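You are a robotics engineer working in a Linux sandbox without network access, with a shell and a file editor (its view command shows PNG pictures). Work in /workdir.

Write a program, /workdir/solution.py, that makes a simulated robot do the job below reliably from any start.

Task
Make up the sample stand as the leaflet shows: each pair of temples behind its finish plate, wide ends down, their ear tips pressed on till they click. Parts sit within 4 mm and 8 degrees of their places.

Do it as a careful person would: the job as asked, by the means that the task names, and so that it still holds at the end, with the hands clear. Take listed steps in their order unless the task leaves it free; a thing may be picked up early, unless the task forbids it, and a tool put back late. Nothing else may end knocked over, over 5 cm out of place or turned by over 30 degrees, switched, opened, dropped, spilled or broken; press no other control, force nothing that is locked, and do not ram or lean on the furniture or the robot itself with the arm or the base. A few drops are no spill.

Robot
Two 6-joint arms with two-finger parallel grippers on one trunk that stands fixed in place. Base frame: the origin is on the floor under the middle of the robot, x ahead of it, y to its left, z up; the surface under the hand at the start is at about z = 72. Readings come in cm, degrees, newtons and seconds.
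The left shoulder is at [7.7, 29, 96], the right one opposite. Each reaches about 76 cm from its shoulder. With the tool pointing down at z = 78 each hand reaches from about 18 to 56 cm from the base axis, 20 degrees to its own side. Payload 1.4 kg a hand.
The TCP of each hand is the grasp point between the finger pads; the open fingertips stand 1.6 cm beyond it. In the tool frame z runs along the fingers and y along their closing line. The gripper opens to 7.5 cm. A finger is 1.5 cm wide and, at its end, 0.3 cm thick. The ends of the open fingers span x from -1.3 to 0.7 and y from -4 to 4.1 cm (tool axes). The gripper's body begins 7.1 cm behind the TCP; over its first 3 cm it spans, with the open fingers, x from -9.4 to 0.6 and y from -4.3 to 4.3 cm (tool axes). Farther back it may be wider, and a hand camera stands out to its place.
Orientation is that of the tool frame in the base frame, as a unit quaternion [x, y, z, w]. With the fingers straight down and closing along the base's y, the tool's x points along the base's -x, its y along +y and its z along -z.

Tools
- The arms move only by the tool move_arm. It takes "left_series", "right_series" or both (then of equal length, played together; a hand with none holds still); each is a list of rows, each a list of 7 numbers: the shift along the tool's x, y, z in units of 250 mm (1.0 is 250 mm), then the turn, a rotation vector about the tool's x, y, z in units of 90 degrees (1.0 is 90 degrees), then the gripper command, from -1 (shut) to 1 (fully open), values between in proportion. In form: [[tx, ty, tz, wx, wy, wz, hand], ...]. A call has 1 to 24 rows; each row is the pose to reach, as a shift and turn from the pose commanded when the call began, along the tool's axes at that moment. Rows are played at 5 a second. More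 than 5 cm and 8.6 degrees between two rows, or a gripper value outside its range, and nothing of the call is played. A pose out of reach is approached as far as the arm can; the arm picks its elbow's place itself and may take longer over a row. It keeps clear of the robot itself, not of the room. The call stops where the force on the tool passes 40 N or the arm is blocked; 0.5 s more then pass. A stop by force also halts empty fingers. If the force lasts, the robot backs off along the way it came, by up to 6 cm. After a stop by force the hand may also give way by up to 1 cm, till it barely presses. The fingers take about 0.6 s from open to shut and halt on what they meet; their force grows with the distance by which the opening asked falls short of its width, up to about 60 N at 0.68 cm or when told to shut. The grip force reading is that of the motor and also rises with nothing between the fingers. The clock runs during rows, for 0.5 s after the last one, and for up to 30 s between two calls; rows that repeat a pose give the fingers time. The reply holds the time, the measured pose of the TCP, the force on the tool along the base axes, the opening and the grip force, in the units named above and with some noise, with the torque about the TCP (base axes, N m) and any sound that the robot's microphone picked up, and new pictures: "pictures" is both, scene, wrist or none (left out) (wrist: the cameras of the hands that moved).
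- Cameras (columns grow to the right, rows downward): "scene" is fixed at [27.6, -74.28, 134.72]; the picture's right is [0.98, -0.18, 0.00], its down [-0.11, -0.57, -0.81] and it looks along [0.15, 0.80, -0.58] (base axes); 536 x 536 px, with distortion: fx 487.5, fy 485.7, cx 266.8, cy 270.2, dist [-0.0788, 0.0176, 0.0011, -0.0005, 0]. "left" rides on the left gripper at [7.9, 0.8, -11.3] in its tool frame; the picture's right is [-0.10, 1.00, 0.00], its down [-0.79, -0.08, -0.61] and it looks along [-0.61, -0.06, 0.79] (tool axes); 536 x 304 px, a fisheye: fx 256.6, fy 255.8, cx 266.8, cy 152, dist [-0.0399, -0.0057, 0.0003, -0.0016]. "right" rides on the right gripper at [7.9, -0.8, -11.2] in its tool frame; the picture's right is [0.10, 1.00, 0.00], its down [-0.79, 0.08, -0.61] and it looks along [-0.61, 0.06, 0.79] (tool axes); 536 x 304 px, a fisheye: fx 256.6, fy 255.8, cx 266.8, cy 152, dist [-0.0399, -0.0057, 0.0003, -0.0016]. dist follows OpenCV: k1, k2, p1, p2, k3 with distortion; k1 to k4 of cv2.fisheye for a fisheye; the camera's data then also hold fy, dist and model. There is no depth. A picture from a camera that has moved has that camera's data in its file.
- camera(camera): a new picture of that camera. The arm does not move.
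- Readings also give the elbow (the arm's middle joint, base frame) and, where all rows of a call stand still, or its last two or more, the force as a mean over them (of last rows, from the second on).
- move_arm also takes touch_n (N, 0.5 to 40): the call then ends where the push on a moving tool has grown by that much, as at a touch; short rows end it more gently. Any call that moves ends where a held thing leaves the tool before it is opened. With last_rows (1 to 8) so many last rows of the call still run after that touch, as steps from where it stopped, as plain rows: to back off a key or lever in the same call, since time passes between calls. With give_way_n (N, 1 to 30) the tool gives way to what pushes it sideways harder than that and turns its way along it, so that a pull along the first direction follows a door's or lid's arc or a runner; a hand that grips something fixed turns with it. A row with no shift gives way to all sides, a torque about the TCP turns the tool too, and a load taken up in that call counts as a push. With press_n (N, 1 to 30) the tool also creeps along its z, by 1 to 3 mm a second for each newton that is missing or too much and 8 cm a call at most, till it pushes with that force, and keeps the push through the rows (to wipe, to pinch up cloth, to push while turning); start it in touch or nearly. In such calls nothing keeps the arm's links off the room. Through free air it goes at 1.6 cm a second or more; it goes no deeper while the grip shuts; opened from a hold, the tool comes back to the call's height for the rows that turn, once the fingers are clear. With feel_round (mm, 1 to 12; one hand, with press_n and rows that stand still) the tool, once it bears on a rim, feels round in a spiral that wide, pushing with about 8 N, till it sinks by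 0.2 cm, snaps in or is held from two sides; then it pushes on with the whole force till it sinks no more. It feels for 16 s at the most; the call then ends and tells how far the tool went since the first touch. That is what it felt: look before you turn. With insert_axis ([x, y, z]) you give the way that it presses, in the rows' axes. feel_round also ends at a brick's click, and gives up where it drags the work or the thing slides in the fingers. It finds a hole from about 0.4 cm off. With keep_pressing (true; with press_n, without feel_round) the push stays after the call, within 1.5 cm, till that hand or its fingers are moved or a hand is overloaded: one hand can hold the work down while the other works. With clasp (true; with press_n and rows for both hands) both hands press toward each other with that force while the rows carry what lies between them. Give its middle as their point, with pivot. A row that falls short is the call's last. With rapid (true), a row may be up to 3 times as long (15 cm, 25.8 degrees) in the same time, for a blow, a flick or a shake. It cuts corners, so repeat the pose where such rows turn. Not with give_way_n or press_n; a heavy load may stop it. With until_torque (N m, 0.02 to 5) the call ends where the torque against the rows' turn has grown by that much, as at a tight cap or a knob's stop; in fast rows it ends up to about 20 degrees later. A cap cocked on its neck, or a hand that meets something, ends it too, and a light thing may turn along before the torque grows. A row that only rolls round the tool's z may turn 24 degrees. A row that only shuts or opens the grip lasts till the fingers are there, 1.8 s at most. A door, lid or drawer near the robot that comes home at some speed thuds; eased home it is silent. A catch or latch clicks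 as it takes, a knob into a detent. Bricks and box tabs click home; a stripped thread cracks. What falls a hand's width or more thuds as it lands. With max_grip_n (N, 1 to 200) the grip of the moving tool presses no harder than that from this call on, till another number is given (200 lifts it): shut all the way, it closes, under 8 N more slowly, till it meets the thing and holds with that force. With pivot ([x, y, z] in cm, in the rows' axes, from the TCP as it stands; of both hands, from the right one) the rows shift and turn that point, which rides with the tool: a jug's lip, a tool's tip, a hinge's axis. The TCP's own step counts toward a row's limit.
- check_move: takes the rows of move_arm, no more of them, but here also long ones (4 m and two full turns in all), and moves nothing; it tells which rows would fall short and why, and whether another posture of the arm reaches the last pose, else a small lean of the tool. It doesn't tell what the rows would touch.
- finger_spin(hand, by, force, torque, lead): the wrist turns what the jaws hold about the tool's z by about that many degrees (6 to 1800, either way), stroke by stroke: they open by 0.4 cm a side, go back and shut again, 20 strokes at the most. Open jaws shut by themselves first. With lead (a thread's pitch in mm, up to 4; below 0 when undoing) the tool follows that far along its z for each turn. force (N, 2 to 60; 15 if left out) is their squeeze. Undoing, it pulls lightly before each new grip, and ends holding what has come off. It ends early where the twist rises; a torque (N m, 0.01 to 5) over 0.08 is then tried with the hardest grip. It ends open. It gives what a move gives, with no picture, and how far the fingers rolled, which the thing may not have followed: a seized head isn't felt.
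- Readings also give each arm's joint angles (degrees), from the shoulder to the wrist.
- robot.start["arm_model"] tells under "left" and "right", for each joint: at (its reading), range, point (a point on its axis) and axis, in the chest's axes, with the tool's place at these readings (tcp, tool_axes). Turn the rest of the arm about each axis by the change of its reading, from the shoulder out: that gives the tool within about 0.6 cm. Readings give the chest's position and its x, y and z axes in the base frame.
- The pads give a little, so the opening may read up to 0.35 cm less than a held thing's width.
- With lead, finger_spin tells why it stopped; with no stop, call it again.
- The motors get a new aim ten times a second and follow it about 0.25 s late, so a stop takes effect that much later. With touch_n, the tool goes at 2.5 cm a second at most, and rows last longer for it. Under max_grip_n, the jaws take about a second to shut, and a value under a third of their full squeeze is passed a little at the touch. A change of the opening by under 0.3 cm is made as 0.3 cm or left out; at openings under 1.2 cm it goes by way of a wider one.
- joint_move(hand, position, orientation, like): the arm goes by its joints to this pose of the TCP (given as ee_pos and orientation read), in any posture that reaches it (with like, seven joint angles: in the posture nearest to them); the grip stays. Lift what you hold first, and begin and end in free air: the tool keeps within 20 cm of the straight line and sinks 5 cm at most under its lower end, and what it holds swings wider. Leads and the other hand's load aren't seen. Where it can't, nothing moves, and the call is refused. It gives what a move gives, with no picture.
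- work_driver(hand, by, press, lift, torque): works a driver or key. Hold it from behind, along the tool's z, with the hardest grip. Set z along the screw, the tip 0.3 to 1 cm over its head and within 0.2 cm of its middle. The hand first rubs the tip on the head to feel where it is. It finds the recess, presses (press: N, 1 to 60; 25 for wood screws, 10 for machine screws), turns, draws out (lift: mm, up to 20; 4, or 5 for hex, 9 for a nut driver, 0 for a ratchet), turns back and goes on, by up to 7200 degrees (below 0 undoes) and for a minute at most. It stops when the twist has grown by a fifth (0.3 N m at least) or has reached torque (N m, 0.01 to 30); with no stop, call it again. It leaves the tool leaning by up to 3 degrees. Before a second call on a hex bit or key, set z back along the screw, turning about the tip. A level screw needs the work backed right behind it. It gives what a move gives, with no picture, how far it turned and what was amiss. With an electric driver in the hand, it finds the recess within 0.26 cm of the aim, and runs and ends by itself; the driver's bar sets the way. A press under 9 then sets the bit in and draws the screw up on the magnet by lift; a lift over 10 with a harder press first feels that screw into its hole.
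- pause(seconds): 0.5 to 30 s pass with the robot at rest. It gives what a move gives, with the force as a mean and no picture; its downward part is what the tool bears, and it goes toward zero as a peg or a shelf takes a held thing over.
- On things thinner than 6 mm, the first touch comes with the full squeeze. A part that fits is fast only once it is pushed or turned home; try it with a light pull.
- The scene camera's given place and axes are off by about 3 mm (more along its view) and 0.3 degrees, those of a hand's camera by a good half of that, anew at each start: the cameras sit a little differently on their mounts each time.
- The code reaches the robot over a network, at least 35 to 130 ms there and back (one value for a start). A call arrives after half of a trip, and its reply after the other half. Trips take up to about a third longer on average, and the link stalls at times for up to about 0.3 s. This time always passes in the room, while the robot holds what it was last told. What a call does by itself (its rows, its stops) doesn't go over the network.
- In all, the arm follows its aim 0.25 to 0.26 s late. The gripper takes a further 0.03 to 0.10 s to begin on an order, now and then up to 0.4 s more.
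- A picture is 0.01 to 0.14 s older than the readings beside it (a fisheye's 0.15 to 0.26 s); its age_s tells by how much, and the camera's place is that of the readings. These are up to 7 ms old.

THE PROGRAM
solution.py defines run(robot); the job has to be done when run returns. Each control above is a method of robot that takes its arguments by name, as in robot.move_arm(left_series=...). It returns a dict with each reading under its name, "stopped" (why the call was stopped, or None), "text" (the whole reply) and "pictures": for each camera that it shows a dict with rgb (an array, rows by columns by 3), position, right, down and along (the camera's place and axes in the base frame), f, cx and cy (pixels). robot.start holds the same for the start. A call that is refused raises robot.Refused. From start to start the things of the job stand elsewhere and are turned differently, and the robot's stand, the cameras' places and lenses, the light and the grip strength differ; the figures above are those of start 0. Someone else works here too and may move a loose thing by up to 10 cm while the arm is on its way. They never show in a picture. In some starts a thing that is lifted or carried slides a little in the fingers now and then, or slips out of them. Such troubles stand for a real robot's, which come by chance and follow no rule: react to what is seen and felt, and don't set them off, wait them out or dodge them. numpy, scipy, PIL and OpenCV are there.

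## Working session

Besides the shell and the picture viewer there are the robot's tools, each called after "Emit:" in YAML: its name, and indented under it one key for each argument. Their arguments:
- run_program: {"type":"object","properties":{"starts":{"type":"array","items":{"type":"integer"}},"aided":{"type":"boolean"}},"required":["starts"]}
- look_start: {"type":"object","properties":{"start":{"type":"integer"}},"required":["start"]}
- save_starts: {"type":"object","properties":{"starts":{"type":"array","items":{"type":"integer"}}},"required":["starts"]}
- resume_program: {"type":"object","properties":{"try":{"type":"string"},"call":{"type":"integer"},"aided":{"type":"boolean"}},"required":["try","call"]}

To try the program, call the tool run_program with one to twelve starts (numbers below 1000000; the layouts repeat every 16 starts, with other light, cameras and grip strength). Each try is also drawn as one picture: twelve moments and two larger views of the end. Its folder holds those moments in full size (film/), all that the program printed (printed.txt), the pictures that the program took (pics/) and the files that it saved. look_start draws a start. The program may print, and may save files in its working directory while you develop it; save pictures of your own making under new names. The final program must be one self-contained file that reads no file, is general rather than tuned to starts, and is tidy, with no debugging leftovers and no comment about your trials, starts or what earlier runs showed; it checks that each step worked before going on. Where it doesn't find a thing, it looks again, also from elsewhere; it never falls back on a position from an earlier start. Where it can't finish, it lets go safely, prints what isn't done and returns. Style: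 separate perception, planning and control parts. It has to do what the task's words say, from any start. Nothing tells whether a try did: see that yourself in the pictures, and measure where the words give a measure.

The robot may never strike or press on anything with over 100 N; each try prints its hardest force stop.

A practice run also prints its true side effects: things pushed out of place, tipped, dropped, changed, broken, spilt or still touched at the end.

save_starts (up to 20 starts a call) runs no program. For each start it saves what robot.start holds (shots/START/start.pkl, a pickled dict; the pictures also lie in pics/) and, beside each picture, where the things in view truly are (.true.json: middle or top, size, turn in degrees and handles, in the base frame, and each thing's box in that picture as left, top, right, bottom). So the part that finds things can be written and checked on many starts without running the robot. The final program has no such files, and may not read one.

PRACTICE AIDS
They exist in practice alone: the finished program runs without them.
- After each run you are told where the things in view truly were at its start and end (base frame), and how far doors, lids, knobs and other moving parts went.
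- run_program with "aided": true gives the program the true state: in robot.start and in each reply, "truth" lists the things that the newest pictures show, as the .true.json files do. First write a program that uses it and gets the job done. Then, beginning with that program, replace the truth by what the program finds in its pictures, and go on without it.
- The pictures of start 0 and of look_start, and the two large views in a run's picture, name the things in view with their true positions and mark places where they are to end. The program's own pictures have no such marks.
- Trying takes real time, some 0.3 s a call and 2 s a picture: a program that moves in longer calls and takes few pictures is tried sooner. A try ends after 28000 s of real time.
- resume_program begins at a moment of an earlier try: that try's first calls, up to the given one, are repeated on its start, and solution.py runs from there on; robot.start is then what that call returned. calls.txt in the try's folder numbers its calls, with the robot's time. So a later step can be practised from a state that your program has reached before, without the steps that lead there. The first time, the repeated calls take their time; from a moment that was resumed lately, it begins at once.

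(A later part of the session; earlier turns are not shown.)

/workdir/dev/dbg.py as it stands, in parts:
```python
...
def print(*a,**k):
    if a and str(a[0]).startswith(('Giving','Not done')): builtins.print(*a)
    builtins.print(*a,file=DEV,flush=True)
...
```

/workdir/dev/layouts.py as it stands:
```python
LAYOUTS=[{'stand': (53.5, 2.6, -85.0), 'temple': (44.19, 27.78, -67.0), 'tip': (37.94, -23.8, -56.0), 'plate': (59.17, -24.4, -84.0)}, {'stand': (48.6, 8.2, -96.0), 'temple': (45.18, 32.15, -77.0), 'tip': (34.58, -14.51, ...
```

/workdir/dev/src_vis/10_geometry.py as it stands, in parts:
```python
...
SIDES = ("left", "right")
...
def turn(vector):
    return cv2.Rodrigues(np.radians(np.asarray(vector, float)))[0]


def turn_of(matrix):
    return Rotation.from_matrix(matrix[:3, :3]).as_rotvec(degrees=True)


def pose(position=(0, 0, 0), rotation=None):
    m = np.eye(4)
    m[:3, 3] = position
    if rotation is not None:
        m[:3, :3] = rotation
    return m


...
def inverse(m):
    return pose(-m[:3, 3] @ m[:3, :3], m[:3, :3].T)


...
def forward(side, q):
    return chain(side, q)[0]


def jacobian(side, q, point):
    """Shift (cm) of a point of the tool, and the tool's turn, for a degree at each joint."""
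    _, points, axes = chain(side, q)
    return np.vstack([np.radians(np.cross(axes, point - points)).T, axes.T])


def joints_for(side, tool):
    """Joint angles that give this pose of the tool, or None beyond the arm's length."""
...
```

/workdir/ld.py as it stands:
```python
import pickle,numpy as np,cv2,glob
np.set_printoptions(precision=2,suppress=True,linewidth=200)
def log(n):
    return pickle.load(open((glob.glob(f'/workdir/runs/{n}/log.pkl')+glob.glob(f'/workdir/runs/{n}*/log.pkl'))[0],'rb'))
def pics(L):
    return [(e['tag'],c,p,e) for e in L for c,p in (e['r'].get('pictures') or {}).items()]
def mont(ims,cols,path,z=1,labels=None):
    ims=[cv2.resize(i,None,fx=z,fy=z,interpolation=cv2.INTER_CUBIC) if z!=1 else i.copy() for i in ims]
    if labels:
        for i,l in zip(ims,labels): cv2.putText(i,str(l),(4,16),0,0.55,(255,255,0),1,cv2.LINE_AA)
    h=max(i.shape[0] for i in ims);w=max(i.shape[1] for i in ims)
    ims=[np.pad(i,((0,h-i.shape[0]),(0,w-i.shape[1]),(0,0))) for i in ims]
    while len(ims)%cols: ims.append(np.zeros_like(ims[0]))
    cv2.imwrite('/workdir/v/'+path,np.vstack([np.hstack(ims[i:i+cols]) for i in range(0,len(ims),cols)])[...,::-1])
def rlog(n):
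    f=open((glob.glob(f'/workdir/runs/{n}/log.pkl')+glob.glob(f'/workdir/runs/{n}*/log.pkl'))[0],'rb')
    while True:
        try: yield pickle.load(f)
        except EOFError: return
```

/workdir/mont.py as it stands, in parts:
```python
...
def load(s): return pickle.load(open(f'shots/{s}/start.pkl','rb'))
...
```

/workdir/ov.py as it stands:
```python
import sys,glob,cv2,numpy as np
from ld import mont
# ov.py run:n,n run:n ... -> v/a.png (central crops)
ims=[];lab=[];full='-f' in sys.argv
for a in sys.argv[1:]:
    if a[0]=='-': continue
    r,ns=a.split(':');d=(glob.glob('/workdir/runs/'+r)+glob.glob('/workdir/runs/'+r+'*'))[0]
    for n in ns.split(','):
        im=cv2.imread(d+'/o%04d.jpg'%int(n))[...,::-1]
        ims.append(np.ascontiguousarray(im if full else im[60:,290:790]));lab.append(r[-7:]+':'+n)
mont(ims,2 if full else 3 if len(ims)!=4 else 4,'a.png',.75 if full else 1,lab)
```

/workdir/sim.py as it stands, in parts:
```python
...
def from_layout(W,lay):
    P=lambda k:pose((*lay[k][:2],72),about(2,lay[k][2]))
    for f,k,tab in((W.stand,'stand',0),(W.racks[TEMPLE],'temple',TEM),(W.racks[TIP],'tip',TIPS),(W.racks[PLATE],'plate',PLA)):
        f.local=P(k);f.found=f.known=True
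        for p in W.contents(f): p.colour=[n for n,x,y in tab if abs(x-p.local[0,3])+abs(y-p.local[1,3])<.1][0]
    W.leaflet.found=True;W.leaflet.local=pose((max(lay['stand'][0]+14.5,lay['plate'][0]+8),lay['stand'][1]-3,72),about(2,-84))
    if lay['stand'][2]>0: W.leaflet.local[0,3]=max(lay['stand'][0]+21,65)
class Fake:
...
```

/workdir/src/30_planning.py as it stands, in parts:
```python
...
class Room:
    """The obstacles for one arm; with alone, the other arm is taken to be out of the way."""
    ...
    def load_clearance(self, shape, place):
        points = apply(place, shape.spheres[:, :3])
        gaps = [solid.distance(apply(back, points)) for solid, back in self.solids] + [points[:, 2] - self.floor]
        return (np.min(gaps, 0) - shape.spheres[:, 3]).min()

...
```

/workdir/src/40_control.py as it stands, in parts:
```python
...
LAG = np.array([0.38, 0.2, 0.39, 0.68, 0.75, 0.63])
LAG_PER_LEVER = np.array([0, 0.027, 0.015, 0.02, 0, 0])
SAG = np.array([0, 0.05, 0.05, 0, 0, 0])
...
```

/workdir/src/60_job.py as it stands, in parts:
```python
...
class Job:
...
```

View /workdir/start0/pics/000_scene.png

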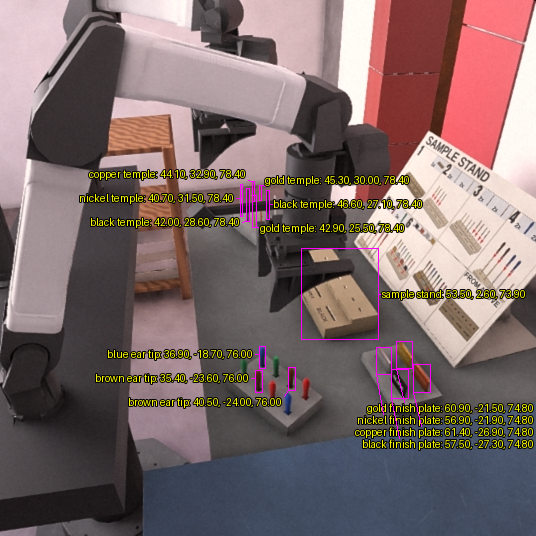

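```bash
cd /workdir
cat > t46.py <<'EOF'
from sim import *
for i in range(16):
    R=Fake();J=Job(R);W=J.world;from_layout(W,LAYOUTS[i]);S=W.stand
    room=Room(W,'left',[S],alone=True);room.floor=0;p=S.local.copy()
    out=[]
    if p[0,3]>54:
      for dy in (-4,0,4):
        out.append('dy%d:'%dy+' '.join('%.1f'%room.load_clearance(S.shape,pose((-d,dy,0))@p) for d in (0,4,6,8,10)))
    print(i,{k:tuple(np.round(v[:3],0).astype(int).tolist()) for k,v in LAYOUTS[i].items()},'%.1f'%room.load_clearance(S.shape,p),' | '.join(out))
EOF
python t46.py
```

```text
0 {'stand': (54, 3, -85), 'temple': (44, 28, -67), 'tip': (38, -24, -56), 'plate': (59, -24, -84)} 4.6 
1 {'stand': (49, 8, -96), 'temple': (45, 32, -77), 'tip': (35, -15, -97), 'plate': (54, -16, -56)} 1.9 
2 {'stand': (48, 2, -78), 'temple': (49, 27, -85), 'tip': (45, -22, -82), 'plate': (59, -23, -109)} 2.1 
3 {'stand': (52, 6, -90), 'temple': (49, 32, -85), 'tip': (41, -19, -98), 'plate': (54, -19, -114)} 2.2 
4 {'stand': (52, -4, -103), 'temple': (47, 22, -121), 'tip': (43, -29, -113), 'plate': (62, -28, -84)} 3.5 
5 {'stand': (64, 3, -85), 'temple': (49, 20, -75), 'tip': (44, -19, -98), 'plate': (66, -22, -115)} 2.8 dy-4:0.9 0.5 0.5 -0.0 -0.5 | dy0:2.8 -0.6 -1.4 -1.4 -1.4 | dy4:3.1 -0.3 -1.4 -1.4 -1.4
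6 {'stand': (41, 2, 163), 'temple': (49, 24, -94), 'tip': (38, -17, -78), 'plate': (51, -18, -90)} 4.5 
7 {'stand': (61, 2, -89), 'temple': (42, 27, -93), 'tip': (49, -13, -95), 'plate': (62, -23, -73)} 1.9 dy-4:0.9 -1.0 -1.0 -1.0 -1.0 | dy0:1.9 -1.0 -1.0 -1.0 -0.7 | dy4:2.0 -1.0 -1.0 -1.0 -0.4
8 {'stand': (63, -3, -85), 'temple': (50, 21, -86), 'tip': (48, -18, -67), 'plate': (66, -30, -71)} 3.6 dy-4:1.9 1.2 -0.6 -1.0 -1.0 | dy0:3.6 2.8 0.9 -0.9 -1.0 | dy4:2.6 -0.7 -0.8 -0.9 -1.0
9 {'stand': (52, 12, 52), 'temple': (58, 37, -104), 'tip': (46, -13, -103), 'plate': (63, -13, -77)} 3.0 
10 {'stand': (48, 7, -47), 'temple': (49, 33, -106), 'tip': (40, -18, -118), 'plate': (56, -16, -88)} 2.4 
11 {'stand': (44, -4, -83), 'temple': (38, 23, -101), 'tip': (28, -19, -61), 'plate': (46, -29, -92)} 4.0 
12 {'stand': (53, 4, -85), 'temple': (40, 25, -96), 'tip': (46, -23, -86), 'plate': (59, -23, -90)} 3.5 
13 {'stand': (55, 12, -107), 'temple': (54, 35, -91), 'tip': (49, -15, -97), 'plate': (62, -12, -98)} 1.7 dy-4:1.2 0.6 0.3 0.1 0.7 | dy0:1.7 1.8 1.8 2.3 2.8 | dy4:-1.4 -0.3 -0.3 -0.3 0.7
14 {'stand': (50, 3, -82), 'temple': (56, 27, -116), 'tip': (45, -24, -99), 'plate': (56, -25, -90)} 3.1 
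15 {'stand': (64, 2, -93), 'temple': (53, 27, -83), 'tip': (44, -21, -95), 'plate': (60, -22, -102)} 3.1 dy-4:-0.4 -0.0 -0.4 -0.8 -0.9 | dy0:3.1 2.7 2.5 2.1 2.0 | dy4:1.0 -0.1 -0.4 -0.6 -0.3
```

```bash
cd /workdir && cat sh.sh; awk '/PLACE blue/{c++} c>=1' runs/031_start72/dev.txt | cut -c1-175 | head -64
```

```text
#!/bin/bash
# sh.sh RUN PATTERN AFTER [BEFORE]: compact dev.txt
grep -m1 -B${4:-0} -A$3 "$2" runs/$1*/dev.txt | cut -c1-220 | sed -E 's/ (sta|tem|ear|pla) [0-9]+,[0-9]+\/[0-9]+//g; s/\| mv \[[^]]*\]//'
[121 196s] PLACE blue ear tip stand [0.   0.   7.95] blue
  128 l sta 50,46/486 ear 40,38/164 pla 51,51/142 | mv [-1.1  2.   3.2] 87/16 51/34 44/33 T-e [ 135.  -177.2 -123. ] tilt 0(3) z 73.2
  130 l sta 68,67/493 ear 40,35/173 pla 44,42/104 | mv [-0.8  1.2  0.7] 96/16 65/34 57/34 T-e [ 135.1 -176.9 -123.1] tilt 0(3) z 73.2
  131 r  | mv [ 0.3 -0.7 -0.3] 80/22 56/9 52/8 T-e [ 134.1 -177.1 -122.7] tilt 0(2) z 73.2
  132 l sta 68,67/498 ear 41,35/173 pla 47,46/105 | mv [0.3 0.3 0. ] 95/16 66/34 58/34 T-e [ 134.3 -177.5 -122.6] tilt 0(2) z 73.2
  134 r  | mv [0.9 0.2 1.8] 80/22 74/11 66/10 T-e [ 135.3 -180.3 -116.5] tilt 0(2) z 73.2
  135 l sta 68,66/497 ear 41,36/174 pla 39,39/66 | mv [0.2 0.5 0.2] 93/16 64/34 58/34 T-e [ 135.5 -179.6 -115.5] tilt 0(2) z 73.2
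  138 r  | mv [0.2 0.2 0.9] 82/22 65/10 66/9 T-e [ 138.  -180.9 -117.7] tilt 0(2) z 73.2
  139 l sta 68,67/497 ear 39,33/174 pla 43,40/69 | mv [0.1 0.4 0.3] 94/16 63/34 56/34 T-e [ 138.4 -180.2 -117. ] tilt 0(2) z 73.2
  143 r  | mv [-0.5  0.6 -0.8] 81/22 61/11 59/10 T-e [ 138.4 -179.8 -116. ] tilt 0(2) z 73.2
  144 l sta 68,66/495 ear 42,37/174 pla 42,40/63 | mv [ 0.2  0.  -0.2] 94/16 63/34 54/34 T-e [ 138.3 -180.  -116.2] tilt 0(2) z 73.2
  148 r  | mv [ 0.4 -0.3  1.4] 82/22 62/10 62/9 T-e [ 138.  -180.7 -117.9] tilt 0(2) z 73.2
  149 l sta 68,66/495 ear 41,36/174 pla 42,40/68 | mv [0.1 0.2 0. ] 94/16 64/34 55/34 T-e [ 138.4 -180.2 -117.2] tilt 0(2) z 73.2
  156 r  | mv [ 0.6 -0.3  0.4] 81/22 75/10 59/10 T-e [ 138.  -180.  -116.9] tilt 0(2) z 73.2
  157 l sta 67,65/494 ear 41,37/174 pla 41,40/63 | mv [0.1 0.1 0. ] 91/16 62/34 54/34 T-e [ 138.4 -179.4 -116.2] tilt 0(2) z 73.2
  164 r  | mv [-0.3  0.6  0.2] 81/22 54/11 64/11 T-e [ 141.6 -177.3 -114.7] tilt 0(1) z 73.2
  165 l sta 67,65/494 ear 41,37/174 pla 40,40/60 | mv [ 0.  -0.1 -0.2] 91/16 65/33 53/34 T-e [ 141.7 -177.1 -114.5] tilt 0(1) z 73.2
  167 r  | mv [-0.4  0.4  0.7] 82/22 78/11 57/11 T-e [ 140.6 -177.3 -115. ] tilt 0(1) z 73.2
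  168 l sta 68,66/494 ear 42,40/174 pla 40,40/61 | mv [ 0.2  0.  -0. ] 89/16 65/33 56/34 T-e [ 140.7 -177.1 -114.9] tilt 0(1) z 73.2
   hover [0. 0.] foot [-0.11 -0.16  0.33]
   q [ 35.  58.  56.   8. 115.  16.]
  172 r  | mv [ 0.8 -0.5  0.6] 82/22 61/10 57/10 T-e [ 145.  -186.  -113.8] tilt 0(4) z 73.2
  173 l sta 67,66/467 ear 41,38/174 pla 37,37/30 | mv [0.1 0.2 0.1] 96/16 12/34 59/34 T-e [ 145.2 -185.9 -113.5] tilt 0(4) z 73.2
   dip False foot [-0.43  0.85  0.15]
  176 r  | mv [ 0.3 -1.  -0.6] 80/22 57/11 69/10 T-e [ 139.7 -174.7 -116.2] tilt 0(4) z 73.2
  177 l sta 68,66/485 ear 40,37/174 pla 37,37/18 | mv [0.1 0.1 0. ] 94/16 20/34 61/34 T-e [ 139.9 -174.5 -115.9] tilt 0(4) z 73.2
  180 r  | mv [0.1 0.1 0.2] 80/22 46/11 48/10 T-e [ 142.5 -178.2 -114.9] tilt 0(5) z 73.2
  181 l sta 68,67/471 ear 41,38/174 | mv [0.1 0.3 0.1] 94/16 19/33 60/34 T-e [ 142.7 -178.2 -114.6] tilt 0(5) z 73.2
  183 r  | mv [ 0.2 -0.1  0.2] 80/22 44/11 43/10 T-e [ 143.4 -178.1 -114.8] tilt 0(5) z 73.2
  184 l sta 68,67/471 ear 40,37/174 | mv [0.1 0.2 0.1] 94/16 21/33 62/34 T-e [ 143.6 -178.3 -114.6] tilt 0(5) z 73.2
   hover [ 0.01 -0.04] foot [0.03 0.09 0.3 ]
   q [ 36.  58.  58.   4. 119.  15.]
  186 r  | mv [ 0.6  0.4 -0.3] 80/22 58/12 63/16 T-e [ 142.5 -176.7 -100.3] tilt 0(4) z 73.2
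  187 l sta 68,67/435 ear 41,36/174 | mv [0.1 0.1 0. ] 92/16 22/29 60/34 T-e [ 142.6 -176.3 -100.1] tilt 0(4) z 73.2
   dip nickel temple foot [ 0.11 -0.25 -1.14]
Trying again: the blue ear tip went past its temple
[197 290s] PLACE blue ear tip stand [0.   0.   7.95] blue
  201 l sta 61,58/488 ear 47,44/162 pla 47,45/139 | mv [ 1.  -1.4 -2.3] 82/16 46/34 57/34 T-e [ 136.5 -187.1 -127.9] tilt 0(1) z 73.2
  203 l sta 65,63/493 ear 37,34/151 pla 49,37/91 | mv [0.2 1.2 0.5] 88/16 11/34 49/34 T-e [ 137.  -187.6 -128.9] tilt 0(0) z 73.2
  204 r  | mv [-0.4  1.1  1.2] 77/22 64/5 60/4 T-e [ 138.3 -187.2 -130.3] tilt 0(0) z 73.2
  205 l sta 65,64/493 ear 38,34/150 pla 49,33/91 | mv [ 0.5 -0.1 -0.2] 86/16 14/34 54/34 T-e [ 138.7 -186.8 -129.8] tilt 0(0) z 73.2
  207 r  | mv [-1.1  1.6 -1.9] 79/22 68/10 52/9 T-e [ 138.7 -184.4 -114.8] tilt 0(1) z 73.2
  208 l sta 65,63/493 ear 37,36/129 pla 50,31/85 | mv [-0.2  0.   0.1] 96/15 14/33 55/34 T-e [ 138.3 -184.4 -115.3] tilt 0(1) z 73.2
  213 r  | mv [-0.7  1.  -1.5] 76/22 71/11 58/10 T-e [ 135.6 -188.3 -113.4] tilt 0(1) z 73.2
  214 l sta 66,64/486 ear 32,28/127 pla 46,33/79 | mv [-0.  -0.   0.2] 94/15 42/33 49/34 T-e [ 135.  -189.4 -114.3] tilt 0(1) z 73.2
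  218 r  | mv [0.1 0.2 0.5] 73/22 65/10 53/9 T-e [ 136.2 -190.  -116.2] tilt 0(1) z 73.2
  219 l sta 65,63/484 ear 34,30/129 pla 52,34/78 | mv [0.  0.  0.1] 95/15 42/33 41/34 T-e [ 136.2 -190.2 -116.4] tilt 0(1) z 73.2
   hover [0. 0.] foot [ 0.09 -0.19  0.44]
   q [ 34.  62.  47.  15. 117.  18.]
  223 r  | mv [ 1.3 -2.3  2.2] 75/21 58/10 25/10 T-e [ 135.7 -195.8 -112.8] tilt 0(1) z 73.2
  224 l sta 67,65/463 ear 32,29/123 pla 56,35/71 | mv [-0.1 -0.2  0.2] 94/14 9/33 43/34 T-e [ 136.1 -195.6 -112.4] tilt 0(1) z 73.2
   dip False foot [0.08 0.38 0.07]
  227 r  | mv [-1.5  3.2 -0.3] 75/22 78/12 66/11 T-e [ 140.  -191.4 -111.8] tilt 0(4) z 73.2
  228 l sta 66,64/486 ear 38,35/139 pla 48,30/81 | mv [-0.  -0.   0.2] 95/15 39/32 40/34 T-e [ 140.6 -189.8 -111.5] tilt 0(4) z 73.2
  235 r  | mv [-0.8  2.4  1.1] 72/22 66/10 58/8 T-e [ 135.5 -195.6 -116.2] tilt 0(3) z 73.2
  236 l sta 66,64/473 ear 34,29/140 pla 47,27/75 | mv [-0.1 -0.   0.1] 95/15 42/34 35/34 T-e [ 136.1 -194.7 -115.5] tilt 0(3) z 73.2
  238 r  | mv [0.  0.3 0.4] 72/22 61/10 58/9 T-e [ 138.9 -194.  -115.3] tilt 0(3) z 73.2
  239 l sta 65,63/475 ear 33,28/139 pla 49,28/75 | mv [-0.1 -0.1  0.2] 95/15 43/33 34/34 T-e [ 139.  -193.8 -115. ] tilt 0(3) z 73.2
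   hover [0.   0.01] foot [-0.03  0.02  0.32]
   q [ 34.  68.  34.  24. 116.  18.]
  241 r  | mv [-0.   0.   0.1] 60/19 70/12 61/14 T-e [ 137.6 -192.1 -104.2] tilt 0(4) z 73.2
  242 l sta 65,63/468 ear 33,30/124 pla 47,29/73 | mv [ 0.1  0.1 -0.2] 94/12 43/30 32/34 T-e [ 137.7 -192.  -104. ] tilt 0(4) z 73.2
   dip nickel temple foot [ 0.06 -0.06 -0.79]
[248 352s] press [ 0.  0. 14.  0.  0.  0.]
```

```bash
cd /workdir && python ov.py 031_start72:130,134,167,168,172,186 -f
```

```text
(no output)
```

View /workdir/v/a.png

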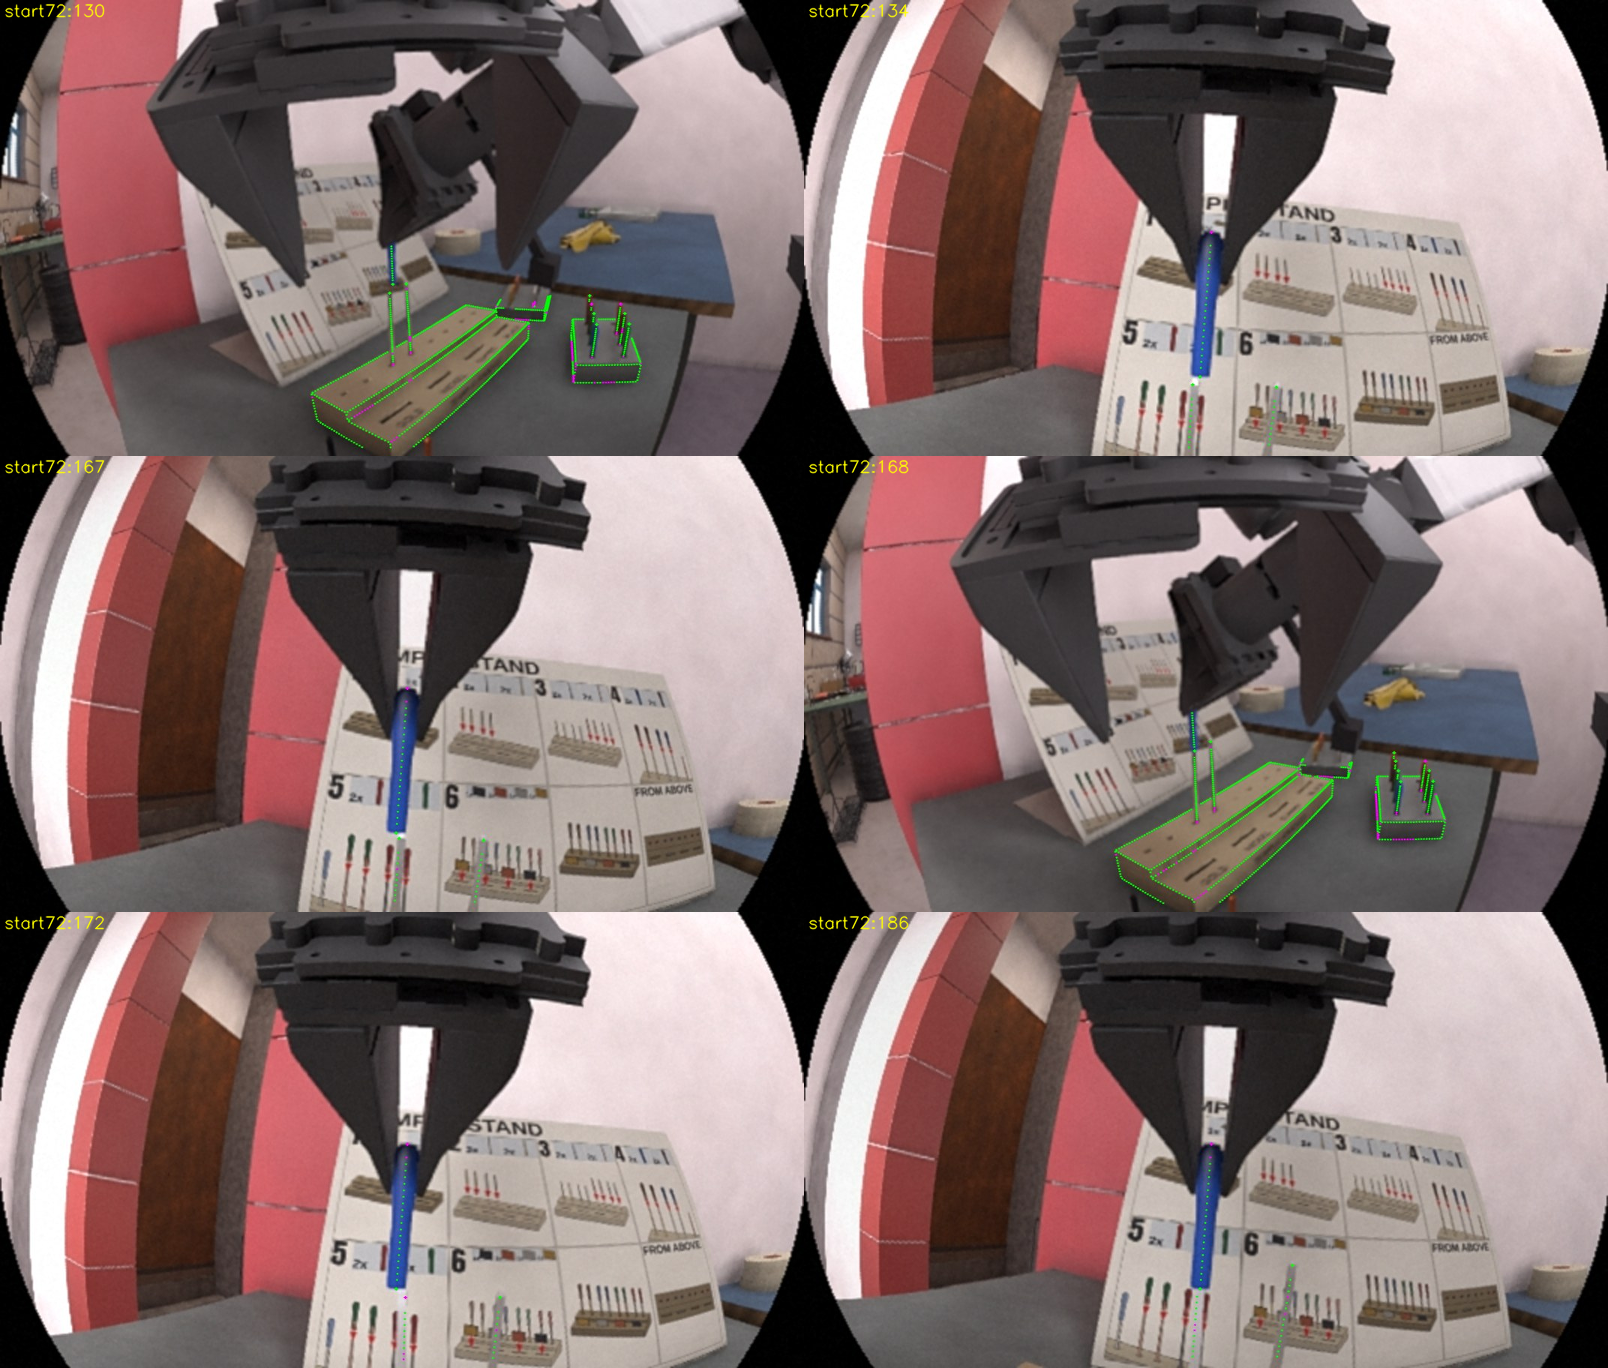

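```bash
cd /workdir && cat t44.py | head -30; python t44.py 031_start72:167,168,172,173,183,184,186,187
```

```text
"""crop of overlay jpg + raw around a point: t44.py run:n,n (centre crop by camera)"""
from ld import *
import sys,glob
ims=[];lab=[]
for a in sys.argv[1:]:
    r,ns=a.split(':');ns=[int(x) for x in ns.split(',')];n=-1;d=glob.glob('/workdir/runs/'+r+'*')[0]
    for e in rlog(r):
        if e['call']=='event': continue
        n+=1
        if n in ns:
            for c,p in e['r']['pictures'].items():
                raw=cv2.resize(np.array(p['rgb'])[::-1,::-1][160:304,225:305],None,fx=3,fy=3,interpolation=cv2.INTER_CUBIC)
                o=cv2.resize(cv2.imread(d+'/o%04d.jpg'%n)[320:608,450:610,::-1],None,fx=1.5,fy=1.5,interpolation=cv2.INTER_CUBIC)
                ims.append(np.ascontiguousarray(np.hstack([raw,o])));lab.append('%d%s'%(n,c[0]))
        if n>=max(ns): break
mont(ims,4,'a.png',.85,lab)
```

View /workdir/v/a.png

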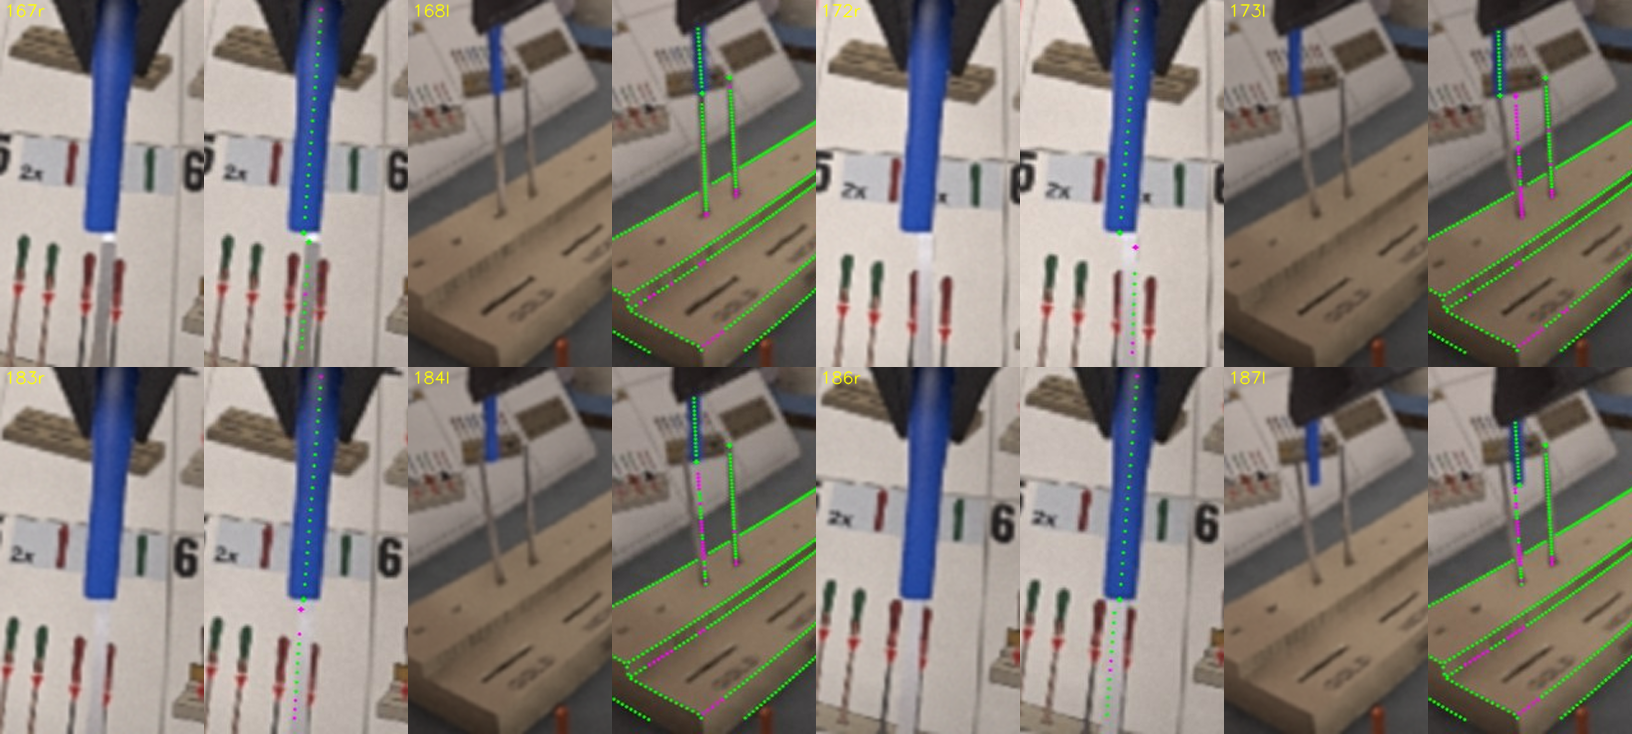

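```bash
cd /workdir && cat t35.py | head -40; python t35.py 031_start72 136 171 right | cut -c1-200
```

```text
from off import *
import sys
name,a,b=sys.argv[1],int(sys.argv[2]),int(sys.argv[3]);n=-1
for e in rlog(name):
    if e['call']=='event': continue
    n+=1;r=e['r']
    if a<=n<=b:
        h=sys.argv[4]
        print(n,e['call'],r.get('clock'),r.get(h+'_ee_pos'),r.get(h+'_grip_width'),r.get(h+'_grip_force'),r.get(h+'_wrist_force'),r.get('stopped'),r.get('heard'),np.array(r.get(h+'_joint angles',[])))
        if '-r' in sys.argv and h+'_series' in e['kw']: print((np.array(e['kw'][h+'_series'])*[25,25,25,90,90,90,1]).round(1))
        if '-t' in sys.argv: print([t for t in r.get('truth',[]) if 'plate' in t['name'] or 'stand' in t['name']])
    if n>b: break
136 move_arm 223.2 [64.22, 2.84, 89.95] 0.88 56.8 [-0.2, -0.3, -0.7] None None [ 34.6  57.9   0.   56.1   7.3 115.3  16.2]
137 move_arm 225.0 [64.19, 2.84, 89.96] 0.88 57.2 [-1.7, -0.5, -0.3] None None [ 34.6  57.9   0.   56.1   7.3 115.3  15.3]
138 camera None None None None None None None []
139 camera None None None None None None None []
140 move_arm 226.7 [64.18, 2.88, 89.96] 0.88 56.9 [0.7, 0.0, -0.3] None None [ 34.7  57.9   0.   56.1   7.3 115.3  15.7]
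141 move_arm 227.9 [64.16, 2.92, 89.95] 0.88 57.4 [-0.2, 0.2, -0.9] None None [ 34.7  57.9   0.   56.1   7.3 115.3  15.7]
142 move_arm 229.7 [64.14, 2.9, 89.95] 0.88 57.2 [-0.5, -0.3, 0.0] None None [ 34.7  57.9   0.   56.1   7.3 115.3  14.9]
143 camera None None None None None None None []
144 camera None None None None None None None []
145 move_arm 232.1 [64.18, 2.89, 89.96] 0.88 56.7 [0.2, -0.6, 0.4] None None [ 34.7  57.9   0.   56.2   7.3 115.6  16.5]
146 move_arm 233.3 [64.17, 2.88, 89.96] 0.88 57.3 [1.0, 0.3, 0.0] None None [ 34.7  57.9   0.   56.1   7.3 115.6  16.2]
147 move_arm 234.5 [64.17, 2.88, 89.96] 0.88 57.2 [-0.8, -0.9, -1.2] None None [ 34.7  57.9   0.   56.1   7.3 115.6  16.1]
148 camera None None None None None None None []
149 camera None None None None None None None []
150 move_arm 236.2 [63.99, 2.89, 89.75] 0.88 57.2 [-3.7, -2.4, -0.1] None None [ 34.8  57.9   0.   56.1   8.  115.6  16.7]
151 move_arm 237.4 [64.14, 2.88, 89.9] 0.88 57.1 [-0.5, 0.9, 0.6] None None [ 34.7  57.9   0.   56.1   7.5 115.8  16.7]
152 move_arm 238.6 [64.11, 2.86, 89.86] 0.88 57.4 [0.2, 1.1, 0.0] None None [ 34.7  57.9   0.   56.1   7.7 115.8  16.9]
153 move_arm 239.8 [64.1, 2.89, 89.86] 0.88 57.2 [-0.2, 0.1, 0.0] None None [ 34.7  57.9   0.   56.1   7.7 115.8  17. ]
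154 move_arm 241.0 [64.11, 2.86, 89.86] 0.88 56.5 [-0.1, -0.3, -0.6] None None [ 34.7  57.9   0.   56.1   7.7 115.7  16.9]
155 move_arm 242.2 [64.1, 2.89, 89.86] 0.88 57.0 [-0.6, -0.6, -0.1] None None [ 34.7  57.9   0.   56.1   7.7 115.8  17. ]
156 camera None None None None None None None []
157 camera None None None None None None None []
158 move_arm 244.5 [63.95, 3.04, 89.71] 0.88 56.9 [0.8, -0.2, 0.5] None None [ 34.7  57.9   0.   56.1   8.1 114.9  17. ]
159 move_arm 246.3 [63.95, 3.02, 89.7] 0.88 57.0 [-2.8, -2.6, -0.4] None None [ 34.7  57.9   0.   56.1   8.1 114.7  16.1]
160 move_arm 247.5 [63.95, 3.08, 89.69] 0.88 56.8 [0.0, -0.4, 0.8] None None [ 34.7  57.9   0.   56.1   8.1 114.3  16.1]
161 move_arm 248.7 [63.95, 3.08, 89.69] 0.88 57.1 [-0.5, -1.0, 0.0] None None [ 34.7  57.9   0.   56.1   8.1 114.3  15.9]
162 move_arm 249.9 [63.95, 3.06, 89.69] 0.88 57.0 [-0.1, 0.0, -0.5] None None [ 34.7  57.9   0.   56.1   8.1 114.3  15.8]
163 move_arm 251.1 [63.95, 3.07, 89.7] 0.88 57.2 [2.3, 1.6, 0.2] None None [ 34.7  57.9   0.   56.1   8.  114.3  15.9]
164 camera None None None None None None None []
165 camera None None None None None None None []
166 move_arm 252.8 [63.98, 2.95, 89.72] 0.88 56.8 [3.2, 2.6, -0.1] None None [ 34.6  57.9   0.   56.1   8.1 114.7  15.9]
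167 camera None None None None None None None []
168 camera None None None None None None None []
169 move_arm 255.3 [64.17, 3.1, 89.54] 0.88 57.3 [1.8, 1.6, 2.5] None None [ 34.6  58.3   0.   56.1   7.  114.7  15.9]
170 move_arm 257.3 [64.43, 3.21, 89.51] 0.88 57.0 [-6.7, -4.7, 0.8] None None [ 34.6  58.7   0.   56.1   5.9 114.7  15.9]
171 move_arm 259.3 [64.74, 3.39, 89.49] 0.88 56.7 [2.5, 1.5, 2.7] None None [ 34.6  59.1   0.   56.1   4.3 114.7  15.9]
```

```bash
cd /workdir && cat > t47.py <<'EOF'
"""collect small steps: change asked, pulse, achieved"""
from off import *
import sys,glob
out=[]
for d in sorted(sum([glob.glob('runs/%s*'%a) for a in sys.argv[1:]],[])):
    q={};n=-1
    with open(d+'/log.pkl','rb') as f:
        while True:
            try: e=pickle.load(f)
            except Exception: break
            if e['call']=='event': continue
            n+=1;r=e['r']
            if 'left_joint angles' not in r: continue
            new={}
            for h in SIDES:
                read=pose(r[h+'_ee_pos'],Rotation.from_quat(r[h+'_orientation']).as_matrix());j=np.delete(r[h+'_joint angles'],2);tool=forward(h,j)
                gap=np.r_[read[:3,3]-tool[:3,3],turn_of(read@inverse(tool))];w=np.array([60]*3+[12]*3)
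                new[h]=j+np.linalg.lstsq(np.vstack([w[:,None]*jacobian(h,j,tool[:3,3]),20*np.eye(6)]),np.r_[w*gap,np.zeros(6)],rcond=None)[0]
                rows=e['kw'].get(h+'_series')
                if rows and len(rows) in(3,6) and h in q:
                    M=[pose(np.array(x[:3])*25,turn(np.array(x[3:6])*90)) for x in rows];B=forward(h,q[h]-SAG)@inverse(M[0])
                    A=[joints_for(h,B@m) for m in M]
                    if any(a is None for a in A): continue
                    A=np.array(A)-A[0]
                    if np.abs(A[1]).max()>.3 and np.abs(A[1]).max()>1.2*np.abs(A[-1]).max() and np.abs(A[-1]).max()<6 and abs(rows[-1][6]-rows[0][6])<1e-6 and (len(rows)==3 or np.abs(A[2]-A[4]).max()<.02):
                        lev=np.degrees(jacobian(h,q[h],forward(h,q[h])[:3,3])[2])
                        out.append((d,n,h,len(rows),q[h],A[-1],A[1],new[h]-q[h],LAG+LAG_PER_LEVER*np.abs(lev)))
            q=new
pickle.dump(out,open('dev/steps.pkl','wb'));print(len(out))
EOF
python t47.py 027 028 029 030 031; cat > t48.py <<'EOF'
import pickle,numpy as np
np.set_printoptions(precision=2,suppress=True,linewidth=200)
O=pickle.load(open('dev/steps.pkl','rb'))
for o in O:
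    if '031_start72' in o[0] and 136<=o[1]<=168: print(o[1],o[3],'ask',o[5],'got',o[7])
Q,C,P,G,L=(np.array([o[k] for o in O]) for k in (4,5,6,7,8));N=np.array([o[3] for o in O])
LP=np.array([0.4, 0.9, 0.8, 0.8, 0.45, 0.5])
for j in range(6):
  for lo,hi in((20,50),(50,62),(62,80),(80,170)):
    s=''
    for way in(-1,1):
      for far in(0,1):
        m=(Q[:,2]>=lo)&(Q[:,2]<hi)&(way*C[:,j]>.04)&((np.abs(C[:,j])>LP[j])==far)
        e=way*(G-C)[m,j]
        s+=' | %+d %s n%3d ask %.2f err %+.2f sd %.2f stuck %2d%%'%(way,'held' if far else 'puls',m.sum(),np.abs(C[m,j]).mean(),e.mean(),e.std(),100*(np.abs(G[m,j])<.04).mean()) if m.sum()>2 else ' |'+' '*49
    print('J%d %3d'%(j+1,lo),s)
EOF
python t48.py
```

```text
4756
136 6 ask [-0.   -0.    0.   -0.57 -0.58 -0.  ] got [-0.04  0.01  0.01 -0.61 -0.79 -0.01]
137 6 ask [ 0.   -0.    0.   -0.    0.   -0.58] got [ 0.05 -0.01 -0.    0.   -0.03 -0.88]
140 3 ask [-0.    0.   -0.    0.    0.    0.47] got [ 0.02  0.    0.   -0.    0.02  0.4 ]
141 3 ask [-0.    0.    0.15  0.    0.07 -0.  ] got [ 0.04  0.01 -0.    0.    0.02 -0.01]
142 6 ask [ 0.  -0.   0.  -0.   0.  -0.5] got [ 0.04 -0.    0.    0.01 -0.03 -0.81]
145 6 ask [-0.    0.   -0.    0.    0.36  1.43] got [-0.04 -0.02  0.06 -0.02  0.32  1.6 ]
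146 3 ask [ 0.    0.    0.    0.    0.   -0.25] got [ 0.01  0.02 -0.05  0.03 -0.03 -0.3 ]
147 3 ask [-0.    0.   -0.    0.   -0.   -0.11] got [ 0.01  0.   -0.   -0.01  0.01 -0.11]
150 3 ask [ 0.   -0.    0.    0.15 -0.24  0.29] got [ 0.06  0.01 -0.01  0.69 -0.02  0.63]
151 3 ask [ 0.   -0.    0.   -0.42  0.25  0.  ] got [-0.04  0.01 -0.   -0.51  0.2  -0.01]
152 3 ask [-0.    0.   -0.    0.15  0.    0.2 ] got [-0.01 -0.01 -0.01  0.19  0.    0.19]
153 3 ask [ 0.    0.    0.   -0.    0.    0.11] got [ 0.01 -0.   -0.    0.01 -0.02  0.12]
154 3 ask [-0.    0.   -0.    0.   -0.   -0.14] got [-0.03 -0.01  0.   -0.   -0.06 -0.12]
155 3 ask [ 0.   -0.    0.    0.    0.    0.08] got [ 0.03  0.01 -0.01 -0.01  0.07  0.12]
158 6 ask [ 0.   -0.    0.    0.4  -0.85 -0.  ] got [-0.02 -0.01 -0.    0.4  -0.86  0.  ]
159 6 ask [ 0.    0.    0.    0.   -0.28 -0.75] got [-0.01 -0.   -0.    0.01 -0.23 -0.93]
160 3 ask [ 0.    0.    0.    0.   -0.16  0.  ] got [-0.04 -0.   -0.01 -0.01 -0.37 -0.  ]
161 3 ask [ 0.    0.   -0.    0.    0.   -0.19] got [ 0.    0.   -0.    0.   -0.02 -0.17]
162 3 ask [ 0.   0.  -0.   0.   0.  -0.1] got [-0.   -0.    0.01  0.01  0.01 -0.12]
163 3 ask [ 0.   -0.    0.    0.    0.    0.09] got [-0.   -0.    0.03 -0.07 -0.    0.11]
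166 3 ask [ 0.    0.   -0.    0.    0.32  0.  ] got [-0.02 -0.01 -0.02  0.07  0.39  0.01]
J1  20  |                                                  |                                                  |                                                  |                                                 
J1  50  |                                                  |                                                  | +1 puls n  4 ask 0.31 err +0.01 sd 0.13 stuck  0% |                                                 
J1  62  | -1 puls n  4 ask 0.35 err +0.25 sd 0.11 stuck  0% | -1 held n  6 ask 0.69 err +0.00 sd 0.08 stuck  0% | +1 puls n  4 ask 0.30 err +0.19 sd 0.11 stuck  0% | +1 held n 10 ask 0.62 err -0.00 sd 0.06 stuck  0%
J1  80  | -1 puls n  3 ask 0.35 err +0.22 sd 0.18 stuck  0% | -1 held n 10 ask 0.77 err -0.05 sd 0.13 stuck  0% | +1 puls n 15 ask 0.31 err +0.13 sd 0.11 stuck  0% | +1 held n 28 ask 0.72 err -0.12 sd 0.11 stuck  0%
J2  20  | -1 puls n 66 ask 0.43 err +0.05 sd 0.34 stuck  4% | -1 held n 11 ask 1.33 err +0.09 sd 0.37 stuck  0% | +1 puls n 79 ask 0.42 err +0.06 sd 0.41 stuck 11% | +1 held n 13 ask 1.17 err +0.29 sd 0.60 stuck  0%
J2  50  | -1 puls n 57 ask 0.33 err -0.03 sd 0.24 stuck 14% |                                                  | +1 puls n123 ask 0.43 err -0.10 sd 0.24 stuck 10% | +1 held n 11 ask 1.12 err +0.18 sd 0.16 stuck  0%
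J2  62  | -1 puls n 96 ask 0.39 err -0.02 sd 0.19 stuck  2% | -1 held n  6 ask 1.07 err -0.08 sd 0.22 stuck  0% | +1 puls n185 ask 0.42 err -0.06 sd 0.19 stuck  5% | +1 held n 22 ask 1.23 err +0.15 sd 0.24 stuck  0%
J2  80  | -1 puls n150 ask 0.39 err +0.04 sd 0.21 stuck  4% | -1 held n 19 ask 1.15 err -0.07 sd 0.24 stuck  0% | +1 puls n234 ask 0.49 err +0.03 sd 0.21 stuck  2% | +1 held n 76 ask 1.42 err +0.16 sd 0.22 stuck  0%
J3  20  | -1 puls n112 ask 0.37 err +0.07 sd 0.62 stuck 15% | -1 held n 20 ask 1.44 err -0.25 sd 0.78 stuck  0% | +1 puls n108 ask 0.40 err +0.13 sd 0.72 stuck 10% | +1 held n 25 ask 1.57 err +0.12 sd 0.75 stuck  0%
J3  50  | -1 puls n102 ask 0.36 err -0.08 sd 0.40 stuck 18% | -1 held n 17 ask 1.24 err -0.15 sd 0.35 stuck  0% | +1 puls n 65 ask 0.28 err +0.04 sd 0.31 stuck 24% | +1 held n  6 ask 1.24 err +0.60 sd 0.20 stuck  0%
J3  62  | -1 puls n169 ask 0.37 err +0.02 sd 0.37 stuck 18% | -1 held n 26 ask 1.25 err -0.10 sd 0.50 stuck  0% | +1 puls n 97 ask 0.32 err +0.02 sd 0.30 stuck 14% | +1 held n 10 ask 1.56 err +0.28 sd 0.30 stuck  0%
J3  80  | -1 puls n 56 ask 0.35 err -0.03 sd 0.22 stuck 17% | -1 held n 48 ask 1.72 err -0.09 sd 0.36 stuck  0% | +1 puls n 34 ask 0.32 err -0.04 sd 0.23 stuck 26% | +1 held n 22 ask 2.03 err +0.15 sd 0.20 stuck  0%
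J4  20  | -1 puls n 75 ask 0.38 err +0.06 sd 0.32 stuck  9% | -1 held n 28 ask 1.30 err -0.02 sd 0.59 stuck  0% | +1 puls n 59 ask 0.34 err -0.04 sd 0.37 stuck 15% | +1 held n 11 ask 1.33 err +0.13 sd 0.69 stuck  0%
J4  50  | -1 puls n102 ask 0.38 err +0.07 sd 0.21 stuck  6% | -1 held n 30 ask 1.15 err -0.00 sd 0.33 stuck  0% | +1 puls n 75 ask 0.37 err -0.10 sd 0.34 stuck 24% |                                                 
J4  62  | -1 puls n381 ask 0.46 err -0.18 sd 0.37 stuck 32% | -1 held n171 ask 1.12 err -0.52 sd 0.53 stuck 33% | +1 puls n214 ask 0.35 err -0.14 sd 0.28 stuck 35% | +1 held n 52 ask 1.23 err -0.73 sd 0.61 stuck 42%
J4  80  | -1 puls n386 ask 0.39 err -0.06 sd 0.28 stuck 12% | -1 held n264 ask 1.36 err -0.28 sd 0.48 stuck 18% | +1 puls n342 ask 0.34 err -0.12 sd 0.24 stuck 29% | +1 held n 55 ask 1.60 err -0.13 sd 0.58 stuck 12%
J5  20  | -1 puls n146 ask 0.20 err -0.01 sd 0.14 stuck 34% | -1 held n 21 ask 0.64 err +0.05 sd 0.17 stuck  0% | +1 puls n161 ask 0.21 err -0.02 sd 0.11 stuck 29% | +1 held n 47 ask 0.73 err -0.13 sd 0.21 stuck  0%
J5  50  | -1 puls n223 ask 0.19 err -0.05 sd 0.12 stuck 42% | -1 held n 48 ask 0.68 err -0.04 sd 0.27 stuck  8% | +1 puls n252 ask 0.20 err -0.02 sd 0.11 stuck 29% | +1 held n 62 ask 0.73 err -0.04 sd 0.18 stuck  0%
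J5  62  | -1 puls n384 ask 0.21 err -0.02 sd 0.11 stuck 30% | -1 held n124 ask 0.73 err -0.24 sd 0.33 stuck 16% | +1 puls n457 ask 0.21 err -0.04 sd 0.13 stuck 33% | +1 held n335 ask 0.90 err -0.67 sd 0.48 stuck 43%
J5  80  | -1 puls n402 ask 0.22 err +0.01 sd 0.14 stuck 21% | -1 held n148 ask 0.72 err -0.04 sd 0.35 stuck  3% | +1 puls n518 ask 0.21 err -0.02 sd 0.14 stuck 27% | +1 held n265 ask 0.89 err -0.50 sd 0.54 stuck 29%
J6  20  | -1 puls n123 ask 0.26 err +0.02 sd 0.10 stuck  6% | -1 held n 38 ask 0.88 err +0.10 sd 0.13 stuck  0% | +1 puls n 83 ask 0.24 err -0.00 sd 0.09 stuck  9% | +1 held n 51 ask 0.88 err -0.02 sd 0.14 stuck  0%
J6  50  | -1 puls n170 ask 0.25 err +0.01 sd 0.11 stuck 10% | -1 held n 62 ask 1.12 err +0.03 sd 0.17 stuck  0% | +1 puls n140 ask 0.26 err +0.01 sd 0.12 stuck 11% | +1 held n 77 ask 0.92 err -0.01 sd 0.17 stuck  0%
J6  62  | -1 puls n300 ask 0.24 err +0.00 sd 0.10 stuck 12% | -1 held n129 ask 0.95 err -0.03 sd 0.16 stuck  0% | +1 puls n310 ask 0.23 err +0.01 sd 0.11 stuck 14% | +1 held n137 ask 0.88 err -0.00 sd 0.15 stuck  0%
J6  80  | -1 puls n375 ask 0.22 err -0.00 sd 0.11 stuck 15% | -1 held n 69 ask 0.81 err -0.03 sd 0.18 stuck  0% | +1 puls n378 ask 0.22 err +0.01 sd 0.11 stuck 14% | +1 held n 82 ask 0.85 err -0.10 sd 0.15 stuck  0%
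```

```bash
cd /workdir && grep -E "PICK|PLACE|Trying|Giving|hover|  q |dip|picked" runs/028_start79/dev.txt | cut -c1-130 | sed -n '13,60p'; tail -5 runs/028_start79/printed.txt | cut -c1-200
```

```text
[119 208s] PICK blue ear tip left hand, yaw 90, pitch 56, depth 2.2
[136 238s] picked w 0.88 off [-0.07  0.08  0.11] [-0.19 -1.61  1.05]
[136 238s] PLACE blue ear tip stand [0.   0.   7.95] blue
   hover [0. 0.] foot [-0.19 -0.43  0.17]
   q [ 23.  58.  48.  24. 104.  18.]
   dip False foot [-0.25 -0.53 -0.93]
Trying again: the blue ear tip went past its place
[176 287s] PLACE blue ear tip stand [0.   0.   7.95] blue
   hover [0. 0.] foot [-0.02  0.08  0.41]
   q [ 23.  60.  44.  27. 104.  18.]
   dip True foot [-0.05 -0.04 -1.37]
[302 438s] PICK blue ear tip right hand, yaw 90, pitch 64, depth 2.2
[315 460s] picked w 0.88 off [-0.02  0.01  0.11] [-0.06 -0.33 -0.06]
[315 460s] PLACE blue ear tip stand [0.   0.   7.95] blue
Trying again: the right hand does not reach that far
[360 524s] PLACE blue ear tip stand [0.   0.   7.95] blue
   hover [0. 0.] foot [0.06 0.02 0.3 ]
   q [ 38.  60.  54.   2. 125.  22.]
   dip False foot [ 0.21 -0.34 -1.4 ]
Trying again: the blue ear tip went past its place
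[397 569s] PLACE blue ear tip stand [0.   0.   7.95] blue
Trying again: the right hand does not reach that far
[407 583s] PLACE blue ear tip ear tip rack [ 4.8 -2.   1.2] None
   hover [0. 0.] foot [-0.1   0.33  0.51]
   q [ 14.  24. 163. -73. 106.  12.]
   dip False foot [-0.02  0.46 -0.04]
   hover [-0.1   0.06] foot [-0.24  0.29  0.34]
   q [ 14.  23. 162. -68. 106.  13.]
   dip False foot [-0.2   0.66 -0.05]
   hover [-0.01  0.07] foot [-0.13  0.35  0.41]
   q [ 13.  21. 161. -64. 105.  13.]
   dip False foot [-0.09  0.42 -0.13]
Trying again: the blue ear tip did not go in
[461 655s] PLACE blue ear tip stand [0.   0.   7.95] blue
   hover [0. 0.] foot [ 0.04 -0.1   0.41]
   q [ 37.  64.  49.   2. 124.  21.]
   dip False foot [ 0.3  -0.39 -1.7 ]
Trying again: the blue ear tip went past its place
[526 741s] PLACE blue ear tip stand [0.   0.   7.95] blue
   hover [0. 0.] foot [ 0.03 -0.08  0.39]
   q [ 36.  62.  52.   1. 122.  22.]
   dip True foot [ 0.1   0.01 -0.8 ]
Trying again: the blue ear tip missed its temple
Giving up: too many attempts failed
Trying again: the blue ear tip can't be put down as it is held
[591 823s] PLACE blue ear tip ear tip rack [ 4.8 -2.   1.2] None
Trying again: the right hand does not reach that far
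[599 841s] PLACE blue ear tip ear tip rack [ 4.8 -2.   1.2] None
Giving up: too many attempts failed
Not done: gold temple, gold temple, gold plate, nickel plate, copper temple, copper temple, copper plate, black temple, black temple, black plate, blue ear tip, green ear tip, red ear tip, brown ear t
```

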